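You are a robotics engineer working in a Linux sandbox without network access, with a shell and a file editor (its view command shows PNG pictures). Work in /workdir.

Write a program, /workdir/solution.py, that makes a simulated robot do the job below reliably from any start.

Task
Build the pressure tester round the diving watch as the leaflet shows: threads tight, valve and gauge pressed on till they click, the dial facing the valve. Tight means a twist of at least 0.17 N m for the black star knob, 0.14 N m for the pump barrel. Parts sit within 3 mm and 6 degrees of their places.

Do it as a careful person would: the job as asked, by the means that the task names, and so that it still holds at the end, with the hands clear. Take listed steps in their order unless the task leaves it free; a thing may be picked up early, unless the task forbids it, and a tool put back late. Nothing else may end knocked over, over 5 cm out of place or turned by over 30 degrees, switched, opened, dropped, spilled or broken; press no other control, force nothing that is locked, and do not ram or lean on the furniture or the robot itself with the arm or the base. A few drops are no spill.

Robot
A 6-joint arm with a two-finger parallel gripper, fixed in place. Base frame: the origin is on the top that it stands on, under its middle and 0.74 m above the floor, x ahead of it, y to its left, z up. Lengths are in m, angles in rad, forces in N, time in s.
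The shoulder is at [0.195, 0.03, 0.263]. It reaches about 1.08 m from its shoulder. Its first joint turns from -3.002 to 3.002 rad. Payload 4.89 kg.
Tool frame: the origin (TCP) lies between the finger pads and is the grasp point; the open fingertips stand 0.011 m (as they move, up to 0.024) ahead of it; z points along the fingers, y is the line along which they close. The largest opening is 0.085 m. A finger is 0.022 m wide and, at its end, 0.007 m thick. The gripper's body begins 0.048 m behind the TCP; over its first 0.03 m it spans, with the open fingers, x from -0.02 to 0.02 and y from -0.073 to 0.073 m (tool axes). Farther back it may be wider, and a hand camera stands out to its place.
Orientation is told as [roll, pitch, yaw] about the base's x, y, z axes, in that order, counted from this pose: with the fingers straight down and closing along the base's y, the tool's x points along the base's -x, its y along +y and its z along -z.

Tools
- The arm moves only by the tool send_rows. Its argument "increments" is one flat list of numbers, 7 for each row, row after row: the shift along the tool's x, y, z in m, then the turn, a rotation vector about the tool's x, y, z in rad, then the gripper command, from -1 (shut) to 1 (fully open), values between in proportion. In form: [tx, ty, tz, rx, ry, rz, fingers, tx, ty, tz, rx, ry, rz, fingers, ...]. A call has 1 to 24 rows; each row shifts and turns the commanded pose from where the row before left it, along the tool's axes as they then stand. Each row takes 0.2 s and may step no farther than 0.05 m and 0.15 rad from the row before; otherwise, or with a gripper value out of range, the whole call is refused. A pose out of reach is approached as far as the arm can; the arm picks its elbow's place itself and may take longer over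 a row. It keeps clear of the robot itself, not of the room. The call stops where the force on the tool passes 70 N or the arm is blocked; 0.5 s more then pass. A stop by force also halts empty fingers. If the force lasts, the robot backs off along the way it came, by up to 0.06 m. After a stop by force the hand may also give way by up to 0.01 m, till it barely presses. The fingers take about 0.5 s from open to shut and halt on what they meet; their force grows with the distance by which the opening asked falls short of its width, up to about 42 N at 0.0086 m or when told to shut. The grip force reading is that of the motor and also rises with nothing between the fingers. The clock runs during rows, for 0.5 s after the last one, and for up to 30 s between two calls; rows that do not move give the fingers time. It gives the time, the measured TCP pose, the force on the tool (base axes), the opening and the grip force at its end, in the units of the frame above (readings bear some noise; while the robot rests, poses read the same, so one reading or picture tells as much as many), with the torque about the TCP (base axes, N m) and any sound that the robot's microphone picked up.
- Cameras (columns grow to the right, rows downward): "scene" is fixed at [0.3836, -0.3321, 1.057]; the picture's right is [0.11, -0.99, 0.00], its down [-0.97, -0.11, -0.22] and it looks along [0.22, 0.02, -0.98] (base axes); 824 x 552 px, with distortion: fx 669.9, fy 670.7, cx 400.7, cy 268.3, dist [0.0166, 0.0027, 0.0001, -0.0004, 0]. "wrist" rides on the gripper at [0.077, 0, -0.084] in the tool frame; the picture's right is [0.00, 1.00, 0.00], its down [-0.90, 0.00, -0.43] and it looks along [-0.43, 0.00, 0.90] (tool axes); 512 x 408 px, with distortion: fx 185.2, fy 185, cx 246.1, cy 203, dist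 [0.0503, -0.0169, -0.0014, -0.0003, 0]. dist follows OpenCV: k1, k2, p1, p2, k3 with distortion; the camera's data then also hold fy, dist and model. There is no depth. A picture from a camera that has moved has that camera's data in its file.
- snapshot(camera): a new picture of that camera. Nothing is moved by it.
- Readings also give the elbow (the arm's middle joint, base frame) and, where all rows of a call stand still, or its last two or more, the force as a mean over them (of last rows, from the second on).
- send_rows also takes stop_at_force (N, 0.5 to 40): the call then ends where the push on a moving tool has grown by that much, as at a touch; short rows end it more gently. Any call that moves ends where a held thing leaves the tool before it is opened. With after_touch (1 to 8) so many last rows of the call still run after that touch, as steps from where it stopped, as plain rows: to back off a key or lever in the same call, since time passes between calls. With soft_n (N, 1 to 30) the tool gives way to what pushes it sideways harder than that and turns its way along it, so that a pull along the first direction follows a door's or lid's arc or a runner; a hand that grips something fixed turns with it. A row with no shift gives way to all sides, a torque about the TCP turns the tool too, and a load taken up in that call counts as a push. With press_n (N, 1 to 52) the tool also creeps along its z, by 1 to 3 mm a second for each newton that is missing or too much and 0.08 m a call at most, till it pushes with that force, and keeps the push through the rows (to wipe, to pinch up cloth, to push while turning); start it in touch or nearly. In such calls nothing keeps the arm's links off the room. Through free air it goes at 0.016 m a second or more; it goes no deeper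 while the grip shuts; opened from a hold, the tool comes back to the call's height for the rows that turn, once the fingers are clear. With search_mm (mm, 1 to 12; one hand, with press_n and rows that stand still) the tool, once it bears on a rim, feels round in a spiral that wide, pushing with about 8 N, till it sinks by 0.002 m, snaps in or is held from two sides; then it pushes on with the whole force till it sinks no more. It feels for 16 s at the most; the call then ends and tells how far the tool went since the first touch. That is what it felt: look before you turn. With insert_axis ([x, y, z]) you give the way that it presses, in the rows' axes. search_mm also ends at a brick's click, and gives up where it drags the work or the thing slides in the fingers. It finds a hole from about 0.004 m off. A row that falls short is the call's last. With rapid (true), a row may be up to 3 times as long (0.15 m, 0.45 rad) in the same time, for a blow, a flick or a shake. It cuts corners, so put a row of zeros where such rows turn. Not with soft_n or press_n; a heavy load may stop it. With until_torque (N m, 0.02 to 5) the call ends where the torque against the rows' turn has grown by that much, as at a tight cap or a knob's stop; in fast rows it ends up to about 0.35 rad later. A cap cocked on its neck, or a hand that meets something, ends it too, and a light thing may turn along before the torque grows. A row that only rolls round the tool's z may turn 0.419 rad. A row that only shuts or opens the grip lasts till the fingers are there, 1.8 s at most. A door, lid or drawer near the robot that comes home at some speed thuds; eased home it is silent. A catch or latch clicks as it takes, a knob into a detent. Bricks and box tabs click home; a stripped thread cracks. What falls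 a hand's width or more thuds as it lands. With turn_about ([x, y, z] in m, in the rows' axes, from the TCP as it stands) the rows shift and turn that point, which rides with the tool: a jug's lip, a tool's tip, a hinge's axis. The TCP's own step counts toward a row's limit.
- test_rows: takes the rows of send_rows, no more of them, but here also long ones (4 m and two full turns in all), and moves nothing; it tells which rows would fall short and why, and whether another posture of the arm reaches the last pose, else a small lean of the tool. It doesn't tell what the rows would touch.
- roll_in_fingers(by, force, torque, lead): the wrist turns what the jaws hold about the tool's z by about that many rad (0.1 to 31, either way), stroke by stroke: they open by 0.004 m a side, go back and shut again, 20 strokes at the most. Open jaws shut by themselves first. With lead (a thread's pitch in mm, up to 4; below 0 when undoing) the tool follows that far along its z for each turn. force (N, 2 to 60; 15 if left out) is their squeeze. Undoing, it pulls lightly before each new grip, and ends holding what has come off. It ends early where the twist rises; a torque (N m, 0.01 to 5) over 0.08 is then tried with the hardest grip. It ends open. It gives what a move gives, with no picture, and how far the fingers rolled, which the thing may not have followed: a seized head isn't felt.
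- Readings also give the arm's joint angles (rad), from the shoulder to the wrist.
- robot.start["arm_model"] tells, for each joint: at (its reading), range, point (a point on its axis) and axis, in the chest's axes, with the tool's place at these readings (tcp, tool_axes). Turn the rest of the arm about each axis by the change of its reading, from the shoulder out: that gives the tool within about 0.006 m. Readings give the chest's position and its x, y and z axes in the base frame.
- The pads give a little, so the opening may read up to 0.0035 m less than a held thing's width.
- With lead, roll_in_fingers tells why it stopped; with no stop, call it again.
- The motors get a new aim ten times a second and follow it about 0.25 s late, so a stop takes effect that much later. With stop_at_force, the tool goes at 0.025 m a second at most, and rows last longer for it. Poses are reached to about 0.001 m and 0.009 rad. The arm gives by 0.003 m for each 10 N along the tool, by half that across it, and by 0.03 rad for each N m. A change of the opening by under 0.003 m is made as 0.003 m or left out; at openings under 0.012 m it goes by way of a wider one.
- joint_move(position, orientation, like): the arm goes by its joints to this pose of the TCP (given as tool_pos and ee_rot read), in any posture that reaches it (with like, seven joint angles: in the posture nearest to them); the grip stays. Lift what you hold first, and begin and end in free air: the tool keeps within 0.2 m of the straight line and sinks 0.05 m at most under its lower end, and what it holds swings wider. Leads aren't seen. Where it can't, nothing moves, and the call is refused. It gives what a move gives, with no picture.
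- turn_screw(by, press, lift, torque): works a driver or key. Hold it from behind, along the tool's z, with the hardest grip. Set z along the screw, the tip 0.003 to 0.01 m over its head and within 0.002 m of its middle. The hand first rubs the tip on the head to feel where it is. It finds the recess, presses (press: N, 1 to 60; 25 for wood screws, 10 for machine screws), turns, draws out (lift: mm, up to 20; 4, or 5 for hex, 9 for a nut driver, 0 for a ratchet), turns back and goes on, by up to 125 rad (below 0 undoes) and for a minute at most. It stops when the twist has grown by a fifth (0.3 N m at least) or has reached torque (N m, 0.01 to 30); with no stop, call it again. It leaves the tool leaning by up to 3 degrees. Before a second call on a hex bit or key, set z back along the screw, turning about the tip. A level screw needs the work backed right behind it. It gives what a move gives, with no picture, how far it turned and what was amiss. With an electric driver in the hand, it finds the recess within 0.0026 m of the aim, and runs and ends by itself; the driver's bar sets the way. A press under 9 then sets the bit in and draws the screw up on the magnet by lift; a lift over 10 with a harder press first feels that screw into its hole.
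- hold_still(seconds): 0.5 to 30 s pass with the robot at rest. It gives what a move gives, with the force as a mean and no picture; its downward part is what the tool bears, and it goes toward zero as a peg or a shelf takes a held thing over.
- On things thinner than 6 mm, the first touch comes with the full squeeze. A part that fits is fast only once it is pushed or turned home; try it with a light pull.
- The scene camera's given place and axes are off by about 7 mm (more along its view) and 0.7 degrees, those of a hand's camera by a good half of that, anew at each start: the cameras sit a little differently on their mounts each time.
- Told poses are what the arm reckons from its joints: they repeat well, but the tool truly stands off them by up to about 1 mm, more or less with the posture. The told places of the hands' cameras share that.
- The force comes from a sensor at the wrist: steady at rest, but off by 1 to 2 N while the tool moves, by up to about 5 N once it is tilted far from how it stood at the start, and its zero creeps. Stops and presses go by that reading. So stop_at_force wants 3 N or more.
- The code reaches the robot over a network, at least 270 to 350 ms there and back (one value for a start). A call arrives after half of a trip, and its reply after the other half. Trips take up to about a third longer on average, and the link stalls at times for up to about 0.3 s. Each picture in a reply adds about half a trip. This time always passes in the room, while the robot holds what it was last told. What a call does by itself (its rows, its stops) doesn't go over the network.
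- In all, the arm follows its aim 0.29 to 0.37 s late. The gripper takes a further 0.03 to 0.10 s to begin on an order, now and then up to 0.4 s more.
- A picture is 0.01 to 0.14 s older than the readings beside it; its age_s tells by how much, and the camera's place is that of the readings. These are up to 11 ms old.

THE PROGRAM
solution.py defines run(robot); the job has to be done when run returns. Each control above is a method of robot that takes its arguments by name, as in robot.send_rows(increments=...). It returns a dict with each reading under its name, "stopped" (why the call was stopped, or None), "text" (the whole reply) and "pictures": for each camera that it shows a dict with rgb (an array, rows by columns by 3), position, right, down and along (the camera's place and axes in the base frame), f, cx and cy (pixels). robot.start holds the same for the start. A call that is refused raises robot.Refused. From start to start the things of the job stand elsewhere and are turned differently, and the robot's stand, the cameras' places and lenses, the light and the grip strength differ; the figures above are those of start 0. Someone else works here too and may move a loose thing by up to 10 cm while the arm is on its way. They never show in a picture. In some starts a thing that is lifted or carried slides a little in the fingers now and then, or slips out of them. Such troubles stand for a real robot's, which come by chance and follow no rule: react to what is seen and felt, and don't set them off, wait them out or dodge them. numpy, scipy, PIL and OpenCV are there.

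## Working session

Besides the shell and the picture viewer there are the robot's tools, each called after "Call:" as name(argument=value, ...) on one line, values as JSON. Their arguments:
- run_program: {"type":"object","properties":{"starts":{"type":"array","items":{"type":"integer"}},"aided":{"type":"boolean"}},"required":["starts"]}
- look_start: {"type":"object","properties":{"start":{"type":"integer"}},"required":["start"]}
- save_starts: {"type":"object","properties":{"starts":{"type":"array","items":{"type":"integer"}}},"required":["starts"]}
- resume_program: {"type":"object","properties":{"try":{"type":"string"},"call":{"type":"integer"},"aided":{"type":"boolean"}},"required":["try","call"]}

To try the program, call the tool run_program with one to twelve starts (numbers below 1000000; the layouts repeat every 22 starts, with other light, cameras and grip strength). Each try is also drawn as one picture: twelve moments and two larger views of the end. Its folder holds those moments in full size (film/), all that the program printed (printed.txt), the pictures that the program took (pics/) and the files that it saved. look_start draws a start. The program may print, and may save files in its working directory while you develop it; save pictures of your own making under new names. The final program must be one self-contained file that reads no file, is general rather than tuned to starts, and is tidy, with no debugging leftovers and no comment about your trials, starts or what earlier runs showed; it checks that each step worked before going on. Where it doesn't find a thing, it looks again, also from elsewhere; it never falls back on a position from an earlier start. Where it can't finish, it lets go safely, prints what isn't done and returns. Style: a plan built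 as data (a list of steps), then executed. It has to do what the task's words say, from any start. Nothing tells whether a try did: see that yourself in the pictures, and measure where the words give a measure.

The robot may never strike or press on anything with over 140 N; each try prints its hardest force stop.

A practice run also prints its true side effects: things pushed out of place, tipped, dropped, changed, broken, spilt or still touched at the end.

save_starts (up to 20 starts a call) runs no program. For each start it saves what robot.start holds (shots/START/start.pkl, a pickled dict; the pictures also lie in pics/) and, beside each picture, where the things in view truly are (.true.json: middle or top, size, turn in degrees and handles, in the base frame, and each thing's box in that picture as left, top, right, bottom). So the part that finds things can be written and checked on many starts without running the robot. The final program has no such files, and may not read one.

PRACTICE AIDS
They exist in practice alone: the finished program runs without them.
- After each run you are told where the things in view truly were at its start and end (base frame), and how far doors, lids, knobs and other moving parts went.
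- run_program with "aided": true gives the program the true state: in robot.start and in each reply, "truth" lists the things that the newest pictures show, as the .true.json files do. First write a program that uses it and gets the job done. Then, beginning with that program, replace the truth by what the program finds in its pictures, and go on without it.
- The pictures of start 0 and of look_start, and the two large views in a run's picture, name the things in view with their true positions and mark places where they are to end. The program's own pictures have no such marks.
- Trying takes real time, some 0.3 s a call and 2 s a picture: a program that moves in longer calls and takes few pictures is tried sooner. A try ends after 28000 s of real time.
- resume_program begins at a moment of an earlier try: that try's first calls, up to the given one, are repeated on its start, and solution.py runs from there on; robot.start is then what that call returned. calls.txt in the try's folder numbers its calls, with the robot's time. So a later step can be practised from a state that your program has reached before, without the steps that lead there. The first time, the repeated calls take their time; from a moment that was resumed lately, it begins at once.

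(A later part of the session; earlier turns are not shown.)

```bash
cd /workdir && cat src/00_head.py src/10_solid.py src/20_robot.py
```

```text
"""Builds the pressure tester round the diving watch, in the leaflet's order.

Every thing is modelled as a union of tubes and boxes. The same models serve to find the things in
the pictures, to choose grips and to keep the hand clear. Lengths are in m, but the tables of shapes
are in mm. Poses are 4 x 4 matrices in the robot's base frame.
"""
import heapq
import itertools
from collections import Counter
from dataclasses import dataclass, field, replace
from functools import cached_property, lru_cache

import cv2
import numpy as np
from scipy import ndimage
from scipy.linalg import block_diag
from scipy.spatial.transform import Rotation

MM = 0.001
DEG = np.pi / 180
X, Y, Z = np.eye(3)


class Trouble(Exception):
    """Something did not go as planned; the step may be tried again."""


class Lost(Trouble):
    """The held part has left the fingers."""


class Astray(Trouble):
    """A part is not on its seat."""


class Moved(Trouble):
    """The tester is not where it was."""


class NoWay(Trouble):
    """The arm cannot get to a pose."""


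# ---------------------------------------------------------------- poses

def frame(rotation=np.eye(3), position=(0, 0, 0)):
    rotation, position = np.asarray(rotation, float), np.asarray(position, float)
    pose = np.zeros(np.broadcast_shapes(rotation.shape[:-2], position.shape[:-1]) + (4, 4))
    pose[..., :3, :3], pose[..., :3, 3], pose[..., 3, 3] = rotation, position, 1
    return pose


def shift(position):
    return frame(position=position)


def turn(axis, angle):
    vector = np.asarray(angle, float)[..., None] * np.asarray(axis, float)
    return frame(Rotation.from_rotvec(vector.reshape(-1, 3)).as_matrix().reshape(vector.shape + (3,)))


def inverse(pose):
    rotation = np.swapaxes(pose[..., :3, :3], -1, -2)
    return frame(rotation, -(rotation @ pose[..., :3, 3:])[..., 0])


def apply(pose, points):
    return points @ np.swapaxes(pose[..., :3, :3], -1, -2) + pose[..., None, :3, 3]


def spot(pose, point):
    return pose[..., :3, :3] @ np.asarray(point, float) + pose[..., :3, 3]


def to_step(pose):
    """A pose as six numbers: its shift and its rotation vector."""
    return np.concatenate([pose[..., :3, 3], Rotation.from_matrix(pose[..., :3, :3]).as_rotvec()], -1)


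def from_step(step):
    return frame(Rotation.from_rotvec(step[..., 3:]).as_matrix(), step[..., :3])


def norm(vectors):
    return np.linalg.norm(vectors, axis=-1)


def unit(vectors):
    return vectors / np.maximum(norm(vectors), 1e-12)[..., None]


def angle_between(a, b):
    return np.arccos(np.clip((unit(a) * unit(b)).sum(-1), -1, 1))


def swing(a, b):
    """The least turn that takes direction a to direction b."""
    axis = np.cross(a, b)
    return turn(unit(axis) if norm(axis) > 1e-9 else X, angle_between(a, b))


def heading(pose):
    return np.arctan2(pose[1, 0], pose[0, 0])


def wrap(angle, period=2 * np.pi):
    return (angle + period / 2) % period - period / 2


def round_about(count):
    return np.arange(count) * 2 * np.pi / count


def along(start, end, count):
    """Poses on the straight way from start to end, both included."""
    share = np.linspace(0, 1, count)[:, None]
    turned = Rotation.from_rotvec(share * to_step(inverse(start) @ end)[3:]).as_matrix()
    return frame(start[:3, :3] @ turned, start[:3, 3] + share * (end[:3, 3] - start[:3, 3]))
# ---------------------------------------------------------------- solids

NOTHING = -1
MAT, WOOD, BLUE, BLACK, METAL, BRASS, RED, ORANGE, GLASS, RIM, DIAL, STEEL, WHITE = COLOURS = range(13)


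class Solid:
    """A union of boxes (half sizes) and tubes (outer radius, inner radius, half height)."""

    def __init__(self, poses=np.zeros((0, 4, 4)), sizes=np.zeros((0, 3)), boxes=(), colours=()):
        self.poses, self.sizes = np.asarray(poses, float), np.asarray(sizes, float)
        self.boxes, self.colours = np.asarray(boxes, bool), np.asarray(colours, int)
        self.cache = {}

    def __len__(self):
        return len(self.boxes)

    def __add__(self, other):
        return union([self, other])

    def __getitem__(self, which):
        return Solid(self.poses[which], self.sizes[which], self.boxes[which], self.colours[which])

    def at(self, pose):
        return Solid(pose @ self.poses, self.sizes, self.boxes, self.colours)

    def bounds(self):
        """The lower and upper corners of an upright box round each piece."""
        axes = np.abs(self.poses[:, :3, :3])
        of_box = (axes @ self.sizes[..., None])[..., 0]
        of_tube = axes[..., 2] * self.sizes[:, 2:] + np.sqrt(np.abs(1 - axes[..., 2] ** 2)) * self.sizes[:, :1]
        half = np.where(self.boxes[:, None], of_box, of_tube)
        return self.poses[:, :3, 3] - half, self.poses[:, :3, 3] + half

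    def within(self, low, high):
        lows, highs = self.bounds()
        return self[np.all((lows < high) & (highs > low), 1)]

    def between(self, start, end, radius):
        """The pieces that may come within a radius of the line from start to end."""
        middles, line = self.poses[:, :3, 3] - start, end - start
        off = norm(middles - np.clip(middles @ line / (line @ line), 0, 1)[:, None] * line)
        return self[off < radius + norm(self.sizes)]

    def distance(self, points, cap):
        """The distance of each point from the solid, negative inside it and no more than cap."""
        flat = points.reshape(-1, 3)
        result = np.full(len(flat), float(cap))
        if not len(flat):
            return result.reshape(points.shape[:-1])
        x, y, z = np.ascontiguousarray(flat.T)
        near = self.within(np.array([x.min(), y.min(), z.min()]) - cap, np.array([x.max(), y.max(), z.max()]) + cap)
        lows, highs = near.bounds()
        for pose, size, is_box, low, high in zip(near.poses, near.sizes, near.boxes, lows - cap, highs + cap):
            index = np.flatnonzero((z < high[2]) & (x > low[0]) & (x < high[0]) & (y > low[1]) & (y < high[1]))
            local = np.abs(pose[:3, :3].T @ (flat[index] - pose[:3, 3]).T)
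            if is_box:
                beyond = local - size[:, None]
            else:
                radius = np.hypot(local[0], local[1])
                across = np.maximum(radius - size[0], size[1] - radius) if size[1] else radius - size[0]
                beyond = np.stack([across, local[2] - size[2]])
            gap = np.sqrt((np.maximum(beyond, 0) ** 2).sum(0)) + np.minimum(beyond.max(0), 0)
            result[index] = np.minimum(result[index], gap)
        return result.reshape(points.shape[:-1])

    def cast(self, origin, rays):
        """For rays from an origin: how far each goes till it meets a piece, and which piece that is."""
        origin = np.broadcast_to(origin, rays.shape).reshape(-1, 3).T.astype(np.float32)
        flat = rays.reshape(-1, 3).T.astype(np.float32)
        depth, piece = np.full(flat.shape[1], np.inf, np.float32), np.full(flat.shape[1], NOTHING)
        back = inverse(self.poses).astype(np.float32)
        with np.errstate(all="ignore"):
            for number, (pose, size, is_box) in enumerate(zip(back, self.sizes.astype(np.float32), self.boxes)):
                start, way = pose[:3, :3] @ origin + pose[:3, 3:], pose[:3, :3] @ flat + np.float32(2e-6)
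                slabs = slice(0, 3) if is_box else slice(2, 3)
                middle, half = -start[slabs] / way[slabs], np.abs(size[slabs, None] / way[slabs])
                enter, leave = (middle - half).max(0), (middle + half).min(0)
                if not is_box:
                    square = way[0] ** 2 + way[1] ** 2
                    middle = -(start[0] * way[0] + start[1] * way[1]) / square
                    miss = (start[0] * way[1] - start[1] * way[0]) ** 2 / square
                    half = np.sqrt((size[0] ** 2 - miss) / square)
                    enter, leave = np.maximum(enter, middle - half), np.minimum(leave, middle + half)
                    if size[1]:
                        half = np.sqrt((size[1] ** 2 - miss) / square)
                        enter = np.where(np.abs(enter - middle) < half, middle + half, enter)
                hit = (enter < leave) & (enter > 0) & (enter < depth)
                depth[hit], piece[hit] = enter[hit], number
        return depth.reshape(rays.shape[:-1]), piece.reshape(rays.shape[:-1])

    def colour_of(self, piece):
        return np.append(self.colours, NOTHING)[piece]

    def edges(self, spacing):
        """Points on the pieces' sharp edges, with the edges' directions and the pieces' numbers."""
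        if ("edges", spacing) not in self.cache:
            found = []
            for number, (pose, size, is_box) in enumerate(zip(self.poses, self.sizes, self.boxes)):
                lines = []
                if is_box:
                    for axis, a, b in itertools.product(range(3), (-1, 1), (-1, 1)):
                        share = spread(size[axis], spacing)
                        points = np.roll(np.stack([share, a + 0 * share, b + 0 * share], 1), axis, 1) * size
                        lines.append((points, np.tile(np.eye(3)[axis], (len(share), 1))))
                else:
                    for radius, side in itertools.product(size[:2][size[:2] > 0], (-1, 1)):
                        angle = round_about(max(8, int(2 * np.pi * radius / spacing)))
                        out = np.stack([np.cos(angle), np.sin(angle), 0 * angle], 1)
                        lines.append((out * radius + Z * side * size[2], np.cross(Z, out)))
                found += [(apply(pose, points), way @ pose[:3, :3].T, np.full(len(way), number)) for points, way in lines]
            points, ways, pieces = (np.concatenate(column) for column in zip(*found))
            first = unit(np.cross(ways, (0.36, 0.48, 0.8)))
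            angles = round_about(16)[:, None, None]
            circle = points + 0.2 * MM * (np.cos(angles) * first + np.sin(angles) * np.cross(ways, first))
            filled = np.stack([self[self.colours == colour].distance(circle, MM) < 0 for colour in set(self.colours)])
            share, own_share = filled.any(0).mean(0), filled.mean(1).max(0)
            true = (share < 0.9) & ((np.abs(share - 0.5) > 0.15) | (own_share < 0.35))
            true &= np.isin(np.arange(len(points)), np.unique(np.round(points / MM, 1), axis=0, return_index=True)[1])
            self.cache["edges", spacing] = points[true], ways[true], pieces[true]
        return self.cache["edges", spacing]

    def outline(self, eye, spacing):
        """The sharp edges, and the lines along which the tubes' walls turn away from the eye."""
        found = [self.edges(spacing)]
        for number in np.flatnonzero(~self.boxes):
            pose, size = self.poses[number], self.sizes[number]
            local = pose[:3, :3].T @ (eye - pose[:3, 3])
            if np.hypot(*local[:2]) > 1.2 * size[0] and size[2] > spacing / 2:
                share = spread(size[2], spacing)[:, None]
                for side in (-1, 1):
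                    angle = np.arctan2(local[1], local[0]) + side * np.arccos(size[0] / np.hypot(*local[:2]))
                    points = size[0] * np.array([np.cos(angle), np.sin(angle), 0]) + share * size[2] * Z
                    found.append((apply(pose, points), np.tile(pose[:3, 2], (len(share), 1)), np.full(len(share), number)))
        return [np.concatenate(column) for column in zip(*found)]

    @cached_property
    def middle(self):
        lows, highs = self.bounds()
        return (lows.min(0) + highs.max(0)) / 2

    @cached_property
    def centred(self):
        return self.at(shift(-self.middle))

    @cached_property
    def extent(self):
        """How far the solid reaches from its origin."""
        return norm(np.abs(self.bounds()).max((0, 1)))

    @cached_property
    def spacing(self):
        """A spacing of points that suits the solid's size."""
        lows, highs = self.bounds()
        return max(1.5 * MM, norm(highs.max(0) - lows.min(0)) / 60)

    def skin(self, spacing):
        """Points all over the solid's surface, its corners among them."""
        if ("skin", spacing) not in self.cache:
            found = []
            for pose, size, is_box in zip(self.poses, self.sizes, self.boxes):
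                grids = [np.linspace(-half, half, int(np.ceil(2 * half / spacing)) + 1) for half in size]
                if is_box:
                    points = np.stack(np.meshgrid(*grids), -1).reshape(-1, 3)
                    points = points[np.any(np.abs(points) > size - 1e-9, 1)]
                else:
                    radii = np.linspace(size[1], size[0], int(np.ceil((size[0] - size[1]) / spacing)) + 1)
                    rings = [(r, z) for r in radii for z in grids[2] if r == size[0] or abs(z) > size[2] - 1e-9]
                    points = np.array([(r * np.cos(a), r * np.sin(a), z) for r, z in rings
                                       for a in round_about(max(8, int(2 * np.pi * r / spacing)) if r else 1)])
                found.append(apply(pose, points))
            points = np.concatenate(found)
            self.cache["skin", spacing] = points[self.distance(points, MM) > -0.5 * MM]
        return self.cache["skin", spacing]


def spread(half, spacing):
    count = max(1, int(round(2 * half / spacing)))
    return (np.arange(count) + 0.5) / count * 2 - 1


def union(solids):
    solids = [Solid()] + list(solids)
    return Solid(*[np.concatenate([getattr(s, name) for s in solids]) for name in ("poses", "sizes", "boxes", "colours")])


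def tube(colour, radius, low, high, bore=0.0, x=0.0, y=0.0):
    return Solid([shift(np.array([x, y, (low + high) / 2]) * MM)], [np.array([radius, bore, (high - low) / 2]) * MM],
                 [False], [colour])


def block(colour, xs, ys, zs):
    spans = np.array([xs, ys, zs]) * MM
    return Solid([shift(spans.mean(1))], [np.abs(spans[:, 1] - spans[:, 0]) / 2], [True], [colour])


def bar(colour, start, end, across, width, thickness):
    """A box from start to end; its width lies along the direction across."""
    start, end = np.array(start, float), np.array(end, float)
    way, length = unit(end - start), norm(end - start)
    pose = frame(np.stack([across, np.cross(way, across), way], 1), start * MM)
    return block(colour, (-width / 2, width / 2), (-thickness / 2, thickness / 2), (0, length)).at(pose)


def copies(solid, angles):
    return union(solid.at(turn(Z, angle)) for angle in angles)
# ---------------------------------------------------------------- the robot's shape

WIDEST = 0.085
SHOULDER = np.array([0.06, 0, 0.263])
UPPER_ARM, FOREARM, SIDESTEP, WRIST, HAND = 0.425, 0.392, 0.134, 0.1, 0.242
JOINT_LOW = np.array([-2.967, -1.658, 0.035, -1.152, 0.25, -3.054])
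JOINT_HIGH = np.array([2.967, 1.955, 2.862, 4.765, 2.89, 3.054])
DOWN = frame(np.diag([-1.0, 1, -1]))
ROBOT_PLATE = block(BLACK, (-130, 150), (-210, 130), (58, 102))
ROBOT_BODY = ROBOT_PLATE + tube(BLACK, 30, 0, 1500, x=-89, y=-171)
ROBOT_COLUMN = tube(BLACK, 84, 60, 310, x=60)
CAMERA_MOUNT = shift((0.07685, 0, -0.0844)) @ turn(Y, -25.5 * DEG) @ turn(Z, 90 * DEG)
CAMERA_HOUSING = (bar(BLACK, (88.5, 0, -114), (77, 0, -90), Y, 38, 28)
                  + bar(BLACK, (36, 0, -126), (74, 0, -108), Y, 20, 14))


def fingertip(opening):
    """How far the fingertips stand ahead of the TCP."""
    return min(np.sqrt(0.05715 ** 2 - (opening / 2 - 0.0049) ** 2) - 0.0320, 0.0246)


@lru_cache(None)
def gripper_shape(opening_mm):
    half, tip = opening_mm / 2, fingertip(opening_mm * MM) / MM
    knee = (0, np.interp(opening_mm, (0, 60, 85), (57, 66, 67.5)), np.interp(opening_mm, (0, 60, 85), (-64, -82, -89)))
    ankle = (0, half + 26, tip - 50)
    finger = union([block(BLACK, (-11, 11), (half, half + 7), (tip - 37.5, tip)),
                    block(BLACK, (-8, 8), (half + 7, half + 14), (tip - 42, tip - 6)),
                    block(BLACK, (-13.5, 13.5), (half + 1, half + 34), (tip - 56, tip - 41)),
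                    bar(BLACK, (0, 12.7, -80), (0, half + 7.5, tip - 43), X, 38, 14),
                    bar(BLACK, ankle, knee, X, 27, 17),
                    bar(BLACK, (0, 30, -84), np.add(knee, (0, 7, 0)), X, 25, 20)])
    return union([copies(finger, (0, np.pi)), block(BLACK, (-15, 15), (-44, 44), (-106, -68)),
                  block(BLACK, (-15, 15), (-28, 28), (-68, -49)), tube(BLACK, 38.5, -200, -106),
                  block(BLACK, (-56, -31), (-17, 17), (-123, -86))])


def gripper(opening):
    return gripper_shape(int(round(np.clip(opening, 0, WIDEST) / MM)))


@lru_cache(None)
def hand_shape_points(opening_mm, fine):
    solid = gripper_shape(opening_mm) + CAMERA_HOUSING
    points = np.concatenate([solid[[0, 1, 6, 7]].skin(3 * MM), solid.skin(6 * MM)]) if fine else solid.skin(24 * MM)
    return points[np.unique(np.round(points / (2 * MM)), axis=0, return_index=True)[1]]


def hand_points(opening, fine=False):
    return hand_shape_points(int(round(np.clip(opening, 0, WIDEST) / MM)), fine)


def links(joints):
    """The tool's poses, and the arm's corners from the shoulder to the wrist, for rows of joint angles."""
    pan, lift, bend, pitch, yaw, roll = np.atleast_2d(joints).T[..., None]
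    out = np.cos(pan) * X + np.sin(pan) * Y
    side = np.cross(Z, out)
    elbow = SHOULDER + UPPER_ARM * (np.sin(lift) * out + np.cos(lift) * Z)
    first = elbow + FOREARM * (np.sin(lift + bend) * out + np.cos(lift + bend) * Z)
    droop = lift + bend - pitch
    ahead = np.cos(droop) * out - np.sin(droop) * Z
    second = first + SIDESTEP * side
    third = second + WRIST * ahead
    z = np.cos(yaw) * side - np.sin(yaw) * np.cross(ahead, side)
    x = -ahead * np.cos(roll) - np.cross(z, ahead) * np.sin(roll)
    corners = (SHOULDER + 0.135 * side, elbow + 0.135 * side, elbow + 0.019 * side, first + 0.019 * side, first, second, third)
    return frame(np.stack([x, np.cross(z, x), z], -1), third + HAND * z), corners


def joints_for(poses):
    """Joint angles for tool poses, in the posture that the arm starts in; NaN where there are none."""
    poses = poses.reshape(-1, 4, 4)
    x, z = poses[:, :3, 0], poses[:, :3, 2]
    wrist = poses[:, :3, 3] - HAND * z - SHOULDER
    with np.errstate(invalid="ignore"):
        pan = np.arctan2(wrist[:, 1], wrist[:, 0]) - np.arcsin(SIDESTEP / np.hypot(wrist[:, 0], wrist[:, 1]))
        out = np.cos(pan)[:, None] * X + np.sin(pan)[:, None] * Y
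        yaw = np.arccos((z * np.cross(Z, out)).sum(1))
        droop = np.arctan2(-(z * out).sum(1), -z[:, 2])
        ahead = np.cos(droop)[:, None] * out - np.sin(droop)[:, None] * Z
        far, high = (wrist * out).sum(1) - WRIST * np.cos(droop), wrist[:, 2] + WRIST * np.sin(droop)
        bend = np.arccos((far ** 2 + high ** 2 - UPPER_ARM ** 2 - FOREARM ** 2) / (2 * UPPER_ARM * FOREARM))
        lift = np.arctan2(far, high) - np.arctan2(FOREARM * np.sin(bend), UPPER_ARM + FOREARM * np.cos(bend))
        pitch = wrap(lift + bend - droop - 1.8) + 1.8
        roll = np.arctan2(-(np.cross(z, ahead) * x).sum(1), -(ahead * x).sum(1))
    return np.stack([pan, lift, bend, pitch, yaw, roll], 1)


ARM_LINKS = ((0, 1, 8, 0.080), (2, 3, 12, 0.070), (4, 5, 4, 0.066), (5, 6, 3, 0.057))
HAND_BALLS = np.array([(0, s * 68, z, 24) for s in (1, -1) for z in (-89, -65, -42)]
                      + [(0, s * 47, z, 15) for s in (1, -1) for z in (-20, 5)]
                      + [(83, 0, -102, 24), (-43, 0, -104, 26)] + [(0, 0, z, 45) for z in (-85, -130, -180, -230)]) * MM


def arm_balls(corners):
    """Balls that cover the arm's links: their middles and their radii."""
    middles = [corners[a] + (corners[b] - corners[a]) * share for a, b, count, _ in ARM_LINKS
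               for share in np.linspace(0, 1, count)]
    return np.stack(middles, 1), np.concatenate([[radius] * count for _, _, count, radius in ARM_LINKS])


def arm_shape(joints):
    """A rough solid round the arm and the hand."""
    poses, corners = links(joints)
    middles, radii = arm_balls(corners)
    balls = zip(np.vstack([middles[0], apply(poses[0], HAND_BALLS[:, :3])]), np.append(radii, HAND_BALLS[:, 3]) / MM)
    return union(tube(BLACK, radius, -0.8 * radius, 0.8 * radius).at(shift(middle)) for middle, radius in balls)


def off_line(points, start, end):
    line, offset = (end - start)[:, None], points - start[:, None]
    return norm(offset - np.clip((offset * line).sum(-1) / (line * line).sum(-1), 0, 1)[..., None] * line)


def arm_room(joints, world, cap=0.03):
    """The least gap that the arm keeps from the robot itself and from the world; -1 beyond its joints' ranges."""
    room = np.full(len(joints), -1.0)
    slack = np.minimum(joints - JOINT_LOW, JOINT_HIGH - joints)
    valid = np.all(slack > 0.03, 1) & (joints[:, 2] > 0.2)
    if valid.any():
        poses, corners = links(joints[valid])
        arm, arm_radii = arm_balls(corners)
        balls = np.concatenate([arm, apply(poses, HAND_BALLS[:, :3])], 1)
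        radii = np.concatenate([arm_radii, HAND_BALLS[:, 3]])
        outer, hand = slice(20, None), slice(len(arm_radii), None)
        gaps = [ROBOT_BODY.distance(balls, 0.12) - radii,
                ROBOT_COLUMN.distance(balls[:, 10:], 0.12) - radii[10:],
                off_line(balls[:, outer], corners[0], corners[1]) - 0.074 - radii[outer],
                off_line(balls[:, hand], corners[2], corners[3]) - 0.052 - radii[hand],
                world.distance(arm[:, 7:], 0.12) - arm_radii[7:] - 0.005]
        room[valid] = np.minimum(np.concatenate(gaps, 1).min(1), cap)
    return room


def room_for(points, poses, world, cap):
    """The least gap between points that ride on the tool and the world, for each of the tool's poses."""
    poses = poses.reshape(-1, 4, 4)
    batch = max(1, 150000 // len(points))
    gaps = [world.distance(apply(poses[i:i + batch], points), cap).min(1) for i in range(0, len(poses), batch)]
    return np.concatenate(gaps) if gaps else np.zeros(0)
```

```bash
cd /workdir && cat src/60_handling.py src/65_screwing.py
```

```text
# ---------------------------------------------------------------- taking, carrying and putting down

AS_GRIPPED = spread_of(0.1, 0.15)
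TOUCH = 5
HELD_SQUARE = (knob, valve, barrel)


def sliding(way, sight):
    """What is known of a part's place between the pads, if it may have slid along a way that the camera can tell."""
    slide = np.append(5 * MM * (1 - (unit(way) @ unit(sight)) ** 2) * unit(way), np.zeros(3))
    return np.linalg.inv(np.linalg.inv(spread_of(0.35, (2, 6, 2))) + np.outer(slide, slide))


def open_ways(skin, world):
    """Level shifts by which a part can slide into the open, the best first."""
    walls = world[world.bounds()[1][:, 2] > skin[:, 2].min() + 0.003]
    ways = SPINS[:, None, :3, 0] * np.arange(0, 0.1, 0.01)[:, None]
    room = room_for(skin, shift(ways), walls, ROOMY).reshape(ways.shape[:2])
    is_open = np.logical_and.accumulate(room > np.minimum(room[:, :1], 0) - 2 * MM, 1)
    merit = np.where(is_open & (norm(ways) > 0.015), room - 0.05 * norm(ways), -1)
    return [ways[i, merit[i].argmax()] for i in np.argsort(-merit.max(1)) if merit[i].max() > -1]


def behind(skin, way, height):
    """Poses in which the shut fingers stand just behind a part, so high over its foot, ready to push it along a way."""
    poses = np.concatenate([SPINS @ turn(Y, lean * DEG) @ DOWN for lean in (0, 20, -20, 40, -40)])
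    points = apply(poses, hand_points(0, True))
    lowest = points[..., 2].min(1, keepdims=True)
    is_low = points[..., 2] < lowest + max(np.ptp(skin[:, 2]) - height, 0.003)
    places = skin.mean(0) - (points * is_low[..., None]).sum(1) / is_low.sum(1)[:, None]
    places[:, 2:] = skin[:, 2].min() + height - lowest
    front = np.where(is_low, (points + places[:, None]) @ way, -np.inf).max(1)
    return shift(places + np.outer((skin @ way).min() - front - 0.003, way)) @ poses


class Hand:
    """Handles the parts, and knows how the held one sits in the fingers."""

    def __init__(self, arm, bench):
        self.arm, self.bench = arm, bench
        self.move = self.gripped = self.in_hand = None

    def tool_for(self, pose):
        return pose @ inverse(self.in_hand)

    def fetch(self, thing, views, goals):
        """Takes a part so that it can go to one of the goals. If need be, it is first put down another way up."""
        bench, kind = self.bench, thing.kind
        grips = [grip for grip in grips_of(kind) if grip.hold is HOLDS[kind][0] and (grip.is_square or kind not in HELD_SQUARE)]

        def finish(part):
            return plan_move(part, bench.base.pose @ goals, world, grips)

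        for _ in range(5):
            world = bench.world(thing)
            move = finish(thing)
            if move:
                return self.take(thing, move, views)
            self.move_aside(thing, views, finish)
            views = bench.locate(thing)
        raise Trouble(f"the {kind.name} does not come to lie as it should")

    def move_aside(self, thing, views, finish=None):
        """Takes a part to a free spot. If it offers no grip where it lies, it is pushed out and looked for anew."""
        move = plan_detour(thing, self.bench.free_spots(thing, thing.centre), self.bench.world(thing), finish)
        if not move:
            thing.missed_at.append(thing.centre)
            try:
                self.shove(thing)
            finally:
                thing.lose()
            raise Trouble(f"no grip on the {thing.kind.name} was found")
        self.take(thing, move, views)
        thing.put_at.append(centre(thing.kind, move.goal) * (1, 1, 0))
        self.put_down(move.goal)

    def shove(self, thing):
        """Pushes a part toward open ground with the side of the shut fingers, from another side each time."""
        arm, world = self.arm, self.bench.world(thing)
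        skin = apply(thing.pose, thing.kind.solid.skin(3 * MM))
        for height, way in itertools.product((0.0025, 0.65 * np.ptp(skin[:, 2])), open_ways(skin, world)):
            poses = behind(skin, unit(way), height)
            for failed in thing.failed_grips:
                poses = poses[norm((poses - failed)[:, :2, 3]) > 0.008]
            for share in np.linspace(0, 1, 6):
                poses = poses[room_for(hand_points(0, True), shift(share * way) @ poses, world, 0.003) > 1.5 * MM]
            if np.isfinite(stance_cost(poses, world)).any():
                thing.failed_grips.append(self.poise(poses, 0))
                if arm.line(thing.failed_grips[-1], MM, stop_at_force=3):
                    arm.line(shift(Z * 1.5 * MM) @ arm.pose)
                arm.line(shift(way + 0.008 * unit(way)) @ arm.pose, 0.004, stop_at_force=8)
                arm.line(shift(-0.003 * unit(way)) @ arm.pose)
                return self.back_off()

    def take(self, thing, move, views):
        """Grips a part and lifts it. Till it is up, the grip counts as one that has failed."""
        arm, bench, kind = self.arm, self.bench, thing.kind
        thing.failed_grips.append(thing.pose @ move.on_part)
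        arm.grip(move.opening)
        travel(arm, thing.pose @ move.on_part @ shift(-Z * APPROACH), bench.world())
        view, others, looks = bench.snapshot(), bench.solids(thing), bench.looks(kind, thing.pose)
        if score([view], looks.solid, thing.pose, others) + looks.faintness < 0.6 * GOOD:
            raise Trouble(f"the {kind.name} has been moved")
        pose = bench.set_down(thing, refine(views + [view], looks, thing.pose, others, (2, 2))[1])
        thing.pose = pose if kind.folds == 1 else shift(centre(kind, pose) - thing.centre) @ thing.pose
        self.reach_for(thing.pose @ move.on_part, move, bench.world(thing))
        arm.grip(move.grip.width - move.grip.hold.squeeze * MM)
        if not move.grip.hold.is_held(arm.opening, arm.grip_force):
            arm.grip(move.opening)
            self.back_off(-arm.pose[:3, 2])
            raise Trouble(f"the fingers did not shut on the {kind.name} as they should")
        short = (inverse(arm.pose) @ thing.pose @ move.on_part)[2, 3]
        self.move, self.gripped = move, shift(Z * max(0, short - 1.5 * MM)) @ inverse(move.on_part)
        self.in_hand, start = self.gripped, arm.pose
        bench.held, thing.pose = thing, None
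        arm.carry(kind.solid, self.gripped)
        if arm.line(shift(Z * 0.012) @ start, 0.004, stop_at_force=8):
            arm.line(start)
            self.let_go()
            raise Trouble(f"the {kind.name} is stuck")
        arm.line(shift(Z * 0.05) @ start, 0.01)
        thing.failed_grips.pop()
        arm.tare()
        self.look(np.cross(arm.pose[:3, 1], Z))

    def reach_for(self, grasp, move, world):
        """Brings the open fingers round a part. Where they end next to the ground, they feel for it."""
        arm = self.arm
        arm.line(grasp @ shift(-Z * 0.02))
        arm.settle(grasp @ shift(-Z * 0.02))
        if arm.line(grasp @ shift(-Z * 0.003), stop_at_force=TOUCH):
            arm.line(grasp @ shift(-Z * APPROACH))
            raise Trouble("the fingers met something on their way to a part")
        advance = fingertip(move.grip.width) - fingertip(move.opening)
        is_low = room_for(hand_points(move.grip.width, True), shift(-Z * 0.0015) @ grasp, world, 0.003)[0] < 0
        if arm.line(grasp @ shift(Z * is_low * (advance + 0.003)), MM, stop_at_force=3):
            arm.line(arm.pose @ shift(-Z * (advance + 0.0005)))
        elif is_low:
            arm.line(grasp)

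    def look(self, way=Z):
        """A picture, from which the held part's place in the fingers is renewed. If it slides, that is along the way."""
        solid, hold = self.bench.held.kind.solid, self.move.grip.hold
        self.arm.carry()
        view = self.bench.snapshot()
        pinch = shift(spot(inverse(self.move.grip.pose), np.add(hold.start, hold.end) * MM / 2))
        held, start = solid.at(inverse(pinch) @ self.gripped), view.tool @ pinch
        slid = sliding(way @ start[:3, :3] * (1, 0, 1), spot(inverse(start), view.eye))
        poses = [fit([view], held, start, (2, 2), AS_GRIPPED), fit([view], held, start, (6, 4, 3, 2, 2), slid)]
        scores = [score([view], held, pose) for pose in poses]
        has_slid = scores[1] > max(scores[0] + 0.05, 0.3)
        self.in_hand = inverse(view.tool) @ poses[int(has_slid)] @ inverse(pinch) @ self.gripped
        if has_slid:
            self.gripped = self.in_hand
        self.arm.carry(solid, self.in_hand)
        view.held = self.arm.held
        return view

    def put_down(self, goal):
        arm = self.arm
        travel(arm, shift(Z * 0.03) @ self.tool_for(goal), self.bench.world())
        self.look()
        tool = within_reach(self.tool_for(goal), self.bench.world())
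        arm.line(shift(Z * 0.004) @ tool)
        arm.settle(shift(Z * 0.004) @ tool)
        arm.tare()
        arm.line(shift(-Z * 0.005) @ tool, MM, stop_at_force=3)
        self.let_go(-arm.pose[:3, 2])

    def put_aside(self):
        """Puts the held part down on the mat, the way up that it is held."""
        bench, arm, thing = self.bench, self.arm, self.bench.held
        self.back_off()
        rest = resting(thing.kind, (arm.pose @ self.in_hand)[2, :3])
        goals = np.concatenate([spot @ turn(Z, round_about(24)) @ rest for spot in bench.free_spots(thing, arm.pose[:3, 3])])
        self.put_down(goals[np.argmin(stance_cost(self.tool_for(goals), bench.world()))])

    def bring(self, host, seat, entry):
        """Carries the part to just above where it meets a host, and returns the tool's pose for its seat there."""
        arm, bench = self.arm, self.bench
        heights = np.arange(entry + 0.01, 0.25, 0.01)
        above = shift(np.outer(heights, Z)) @ self.tool_for(host.pose @ seat)
        tight = room_for(arm.points(), above, bench.world(), ROOMY) < ROOMY
        if norm((arm.pose - above[0])[:2, 3]) > 0.005 or norm(to_step(inverse(arm.pose) @ above[0])[3:]) > 5 * DEG:
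            travel(arm, above[np.flatnonzero(tight).max(initial=-1) + 1], bench.world())
        for height in (entry + 0.004, entry + 0.002):
            pose = bench.sight(host, self.look()) @ seat
            tool = within_reach(self.tool_for(pose), bench.world())
            arm.line(shift(Z * (arm.pose[2, 3] - tool[2, 3])) @ tool)
            if arm.line(shift(Z * height) @ tool, stop_at_force=2 * TOUCH):
                raise Trouble(f"the {bench.held.kind.name} met something on its way down")
        arm.settle(shift(Z * height) @ tool)
        arm.tare()
        return tool

    def forget(self):
        """Counts the held part as let go where it is now, and returns it."""
        thing, self.bench.held = self.bench.held, None
        thing.pose = self.arm.pose @ self.in_hand
        self.arm.carry()
        return thing

    def let_go(self, way_out=Z):
        arm = self.arm
        if norm(arm.load) > 3:
            arm.line(arm.pose)
        self.forget()
        arm.grip(self.move.release, arm.steps_to(shift(way_out * 0.008) @ arm.pose, 0.004))
        self.back_off(way_out)

    def back_off(self, way_out=Z):
        """Draws the hand out into free air: along a way, or more steeply if that is freer.

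        Fingers that pinch something which they are not to carry open first.
        """
        arm, world = self.arm, self.bench.world()
        if not self.bench.held and arm.opening > arm.asked + 0.002:
            arm.grip(arm.opening + 0.007)

        def tightness(way):
            poses = shift(np.outer(np.arange(0.005, 0.15, 0.005), way)) @ arm.pose
            return np.sum(1 / np.maximum(room_for(arm.points(True), poses, world, 0.01), 0.3 * MM))

        way = Z if way_out is Z else min(way_out, unit(way_out + Z), Z, key=tightness)
        arm.withdraw(way, arm.points(), world, ROOMY)

    def poise(self, poses, opening, *without):
        """Brings the empty hand straight down to just above the roomiest of some poses, and returns that one."""
        arm, world = self.arm, self.bench.world()
        gaps = room_for(hand_points(opening, True), shift(Z * 0.004) @ poses, self.bench.world(*without), 0.006)
        costs = stance_cost(poses, world) + 2 * MM / np.maximum(gaps, 1e-5)
        if costs.min(initial=np.inf) > 20:
            raise NoWay("no room for the hand")
        pose = poses[np.argmin(costs)]
        arm.grip(opening)
        ways = shift(np.outer(np.arange(0.02, 0.16, 0.01), Z)) @ pose
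        travel(arm, ways[np.argmax(room_for(hand_points(opening), ways, world, ROOMY))], world)
        arm.line(shift(Z * 0.02) @ pose)
        arm.settle(shift(Z * 0.02) @ pose)
        arm.tare()
        return pose
# ---------------------------------------------------------------- screwing

PLAY = 0.007
SPINS = turn(Z, round_about(24))
SNUG = 0.1


@dataclass
class Thread:
    """A thread's pitch, and the turns per row with which its seat is approached and then tried."""
    pitch: float
    pace: float
    nudge: float


THREADS = {knob: Thread(1 * MM, 0.12, 0.08), barrel: Thread(1.5 * MM, 0.04, 0.03)}


def screw_grip(kind):
    """The tool's pose on a part that it screws: along its axis, with the pads all over the hold."""
    hold = HOLDS[kind][0]
    return shift(Z * (hold.start[2] + 1) * MM) @ DOWN @ shift(-Z * fingertip(hold.width * MM))


class Screwing:
    """Turns a part on its thread, stroke by stroke. The hand stands round the part, along its axis."""

    def __init__(self, hand, thing, seat):
        self.arm, self.bench, self.hand, self.thing, self.seat = hand.arm, hand.bench, hand, thing, seat
        self.width, self.thread = HOLDS[thing.kind][0].width * MM, THREADS[thing.kind]
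        self.lead = self.thread.pitch / (2 * np.pi)
        self.rest_twist = self.arm.twist

    @property
    def height(self):
        """How far the part is over its seat, as reckoned from the turns."""
        return (self.thing.seat - self.seat)[2, 3]

    def sweep(self):
        """How far the wrist may roll back and forth from here."""
        arm, world, angles = self.arm, self.bench.world(self.thing), np.arange(-60, 61) * 0.1
        poses = self.squared() @ turn(Z, angles)
        free = (np.abs(arm.joints[5] + angles) < 2.95) & (arm_room(joints_for(poses), world) > 0.008)
        free[free] = room_for(hand_points(self.width + PLAY, True), poses[free], world, 0.005) > 0.0015
        free[60] = True
        return angles[np.flatnonzero(~free[:60]).max(initial=-1) + 1], angles[59 + np.append(np.flatnonzero(~free[60:]), 61)[0]]

    def squared(self):
        """The pose next to the tool's own that lies on the part's axis."""
        pose = self.thing.pose @ screw_grip(self.thing.kind)
        return pose @ turn(Z, heading(inverse(pose) @ self.arm.pose))

    def run(self, steps, **options):
        """Runs rows that turn the part, and says whether the twist stopped them."""
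        before = self.arm.joints[5]
        stopped = self.arm.send(steps, **options)
        sunk = np.clip((self.arm.joints[5] - before) * self.lead, 0, max(self.height, 0))
        self.bench.build_in(self.thing, shift(-Z * sunk) @ self.thing.pose)
        return stopped

    def start(self):
        """The first stroke, with the grip in which the part came, and about its axis whatever the tool's."""
        axis = inverse(self.arm.pose) @ self.thing.pose
        step = to_step(axis @ turn(Z, -0.14) @ inverse(axis))
        self.run(np.tile(step, (max(1, int(self.sweep()[1] / 0.14)), 1)), until_torque=1.5 * SNUG)

    def come_round(self):
        """Brings the open fingers down round the part."""
        self.hand.poise(self.thing.pose @ SPINS @ screw_grip(self.thing.kind), self.width + PLAY, self.thing)
        self.bench.sight(self.bench.base, self.bench.snapshot())
        if self.arm.line(self.squared(), stop_at_force=TOUCH):
            raise Trouble(f"the fingers met something on their way to the {self.thing.kind.name}")

    def take_grip(self, wanted):
        """Rolls back with open fingers and shuts them. Returns the angle by which the wrist may then turn."""
        arm = self.arm
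        arm.grip(self.width + PLAY, arm.steps_to(self.squared(), SLOW))
        back, forth = self.sweep()
        angle = min(wanted, forth - back)
        arm.send(rolls(min(0, forth - angle), 0.4))
        arm.settle(self.squared(), 1.2 * MM)
        self.rest_twist = arm.twist
        arm.grip(self.width - 0.009, [(0, 0, 0.0006, 0, 0, 0)])
        if abs(arm.opening - self.width) > 0.004:
            self.thing.seat = None
            raise Trouble(f"the {self.thing.kind.name} is not on its thread")
        return angle

    def run_down(self, short):
        """Screws the part down till it is that much short of its seat, or till it bears."""
        stops = 0
        for _ in range(30):
            if self.height < short + self.lead or stops == 2:
                return
            stops += self.run(rolls(self.take_grip((self.height - short) / self.lead), 0.4), until_torque=SNUG)
        raise Trouble(f"the {self.thing.kind.name} does not go down its thread")

    def tighten(self, torque):
        """Turns the part on, by nudges once it bears, till the twist at rest has twice reached the torque."""
        pace, nudge, twists = self.thread.pace, self.thread.nudge, []
        for _ in range(12):
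            room = self.take_grip(5)
            while room > nudge:
                is_free = len(twists) > 1 and max(twists[-5:]) < SNUG / 2
                angle = min(room, 23 * pace) if is_free else nudge
                if self.run(rolls(angle, pace), **({"until_torque": SNUG} if is_free else {})):
                    twists.append(SNUG)
                else:
                    twists.append(self.arm.twist - self.rest_twist)
                room -= angle
                if np.sum(np.array(twists) >= torque) >= 2 or twists[-1] > 1.6 * torque:
                    return
        raise Trouble(f"the {self.thing.kind.name} does not get tight")

    def leave(self):
        """Opens the fingers, notes where the turning has left the tester, and draws the hand away."""
        self.arm.grip(self.width + PLAY)
        self.bench.sight(self.bench.base, self.bench.snapshot())
        self.hand.back_off()


def rolls(angle, pace):
    count = max(1, int(np.ceil(abs(angle) / pace - 1e-6)))
    return np.tile([0, 0, 0, 0, 0, angle / count], (count, 1))
```

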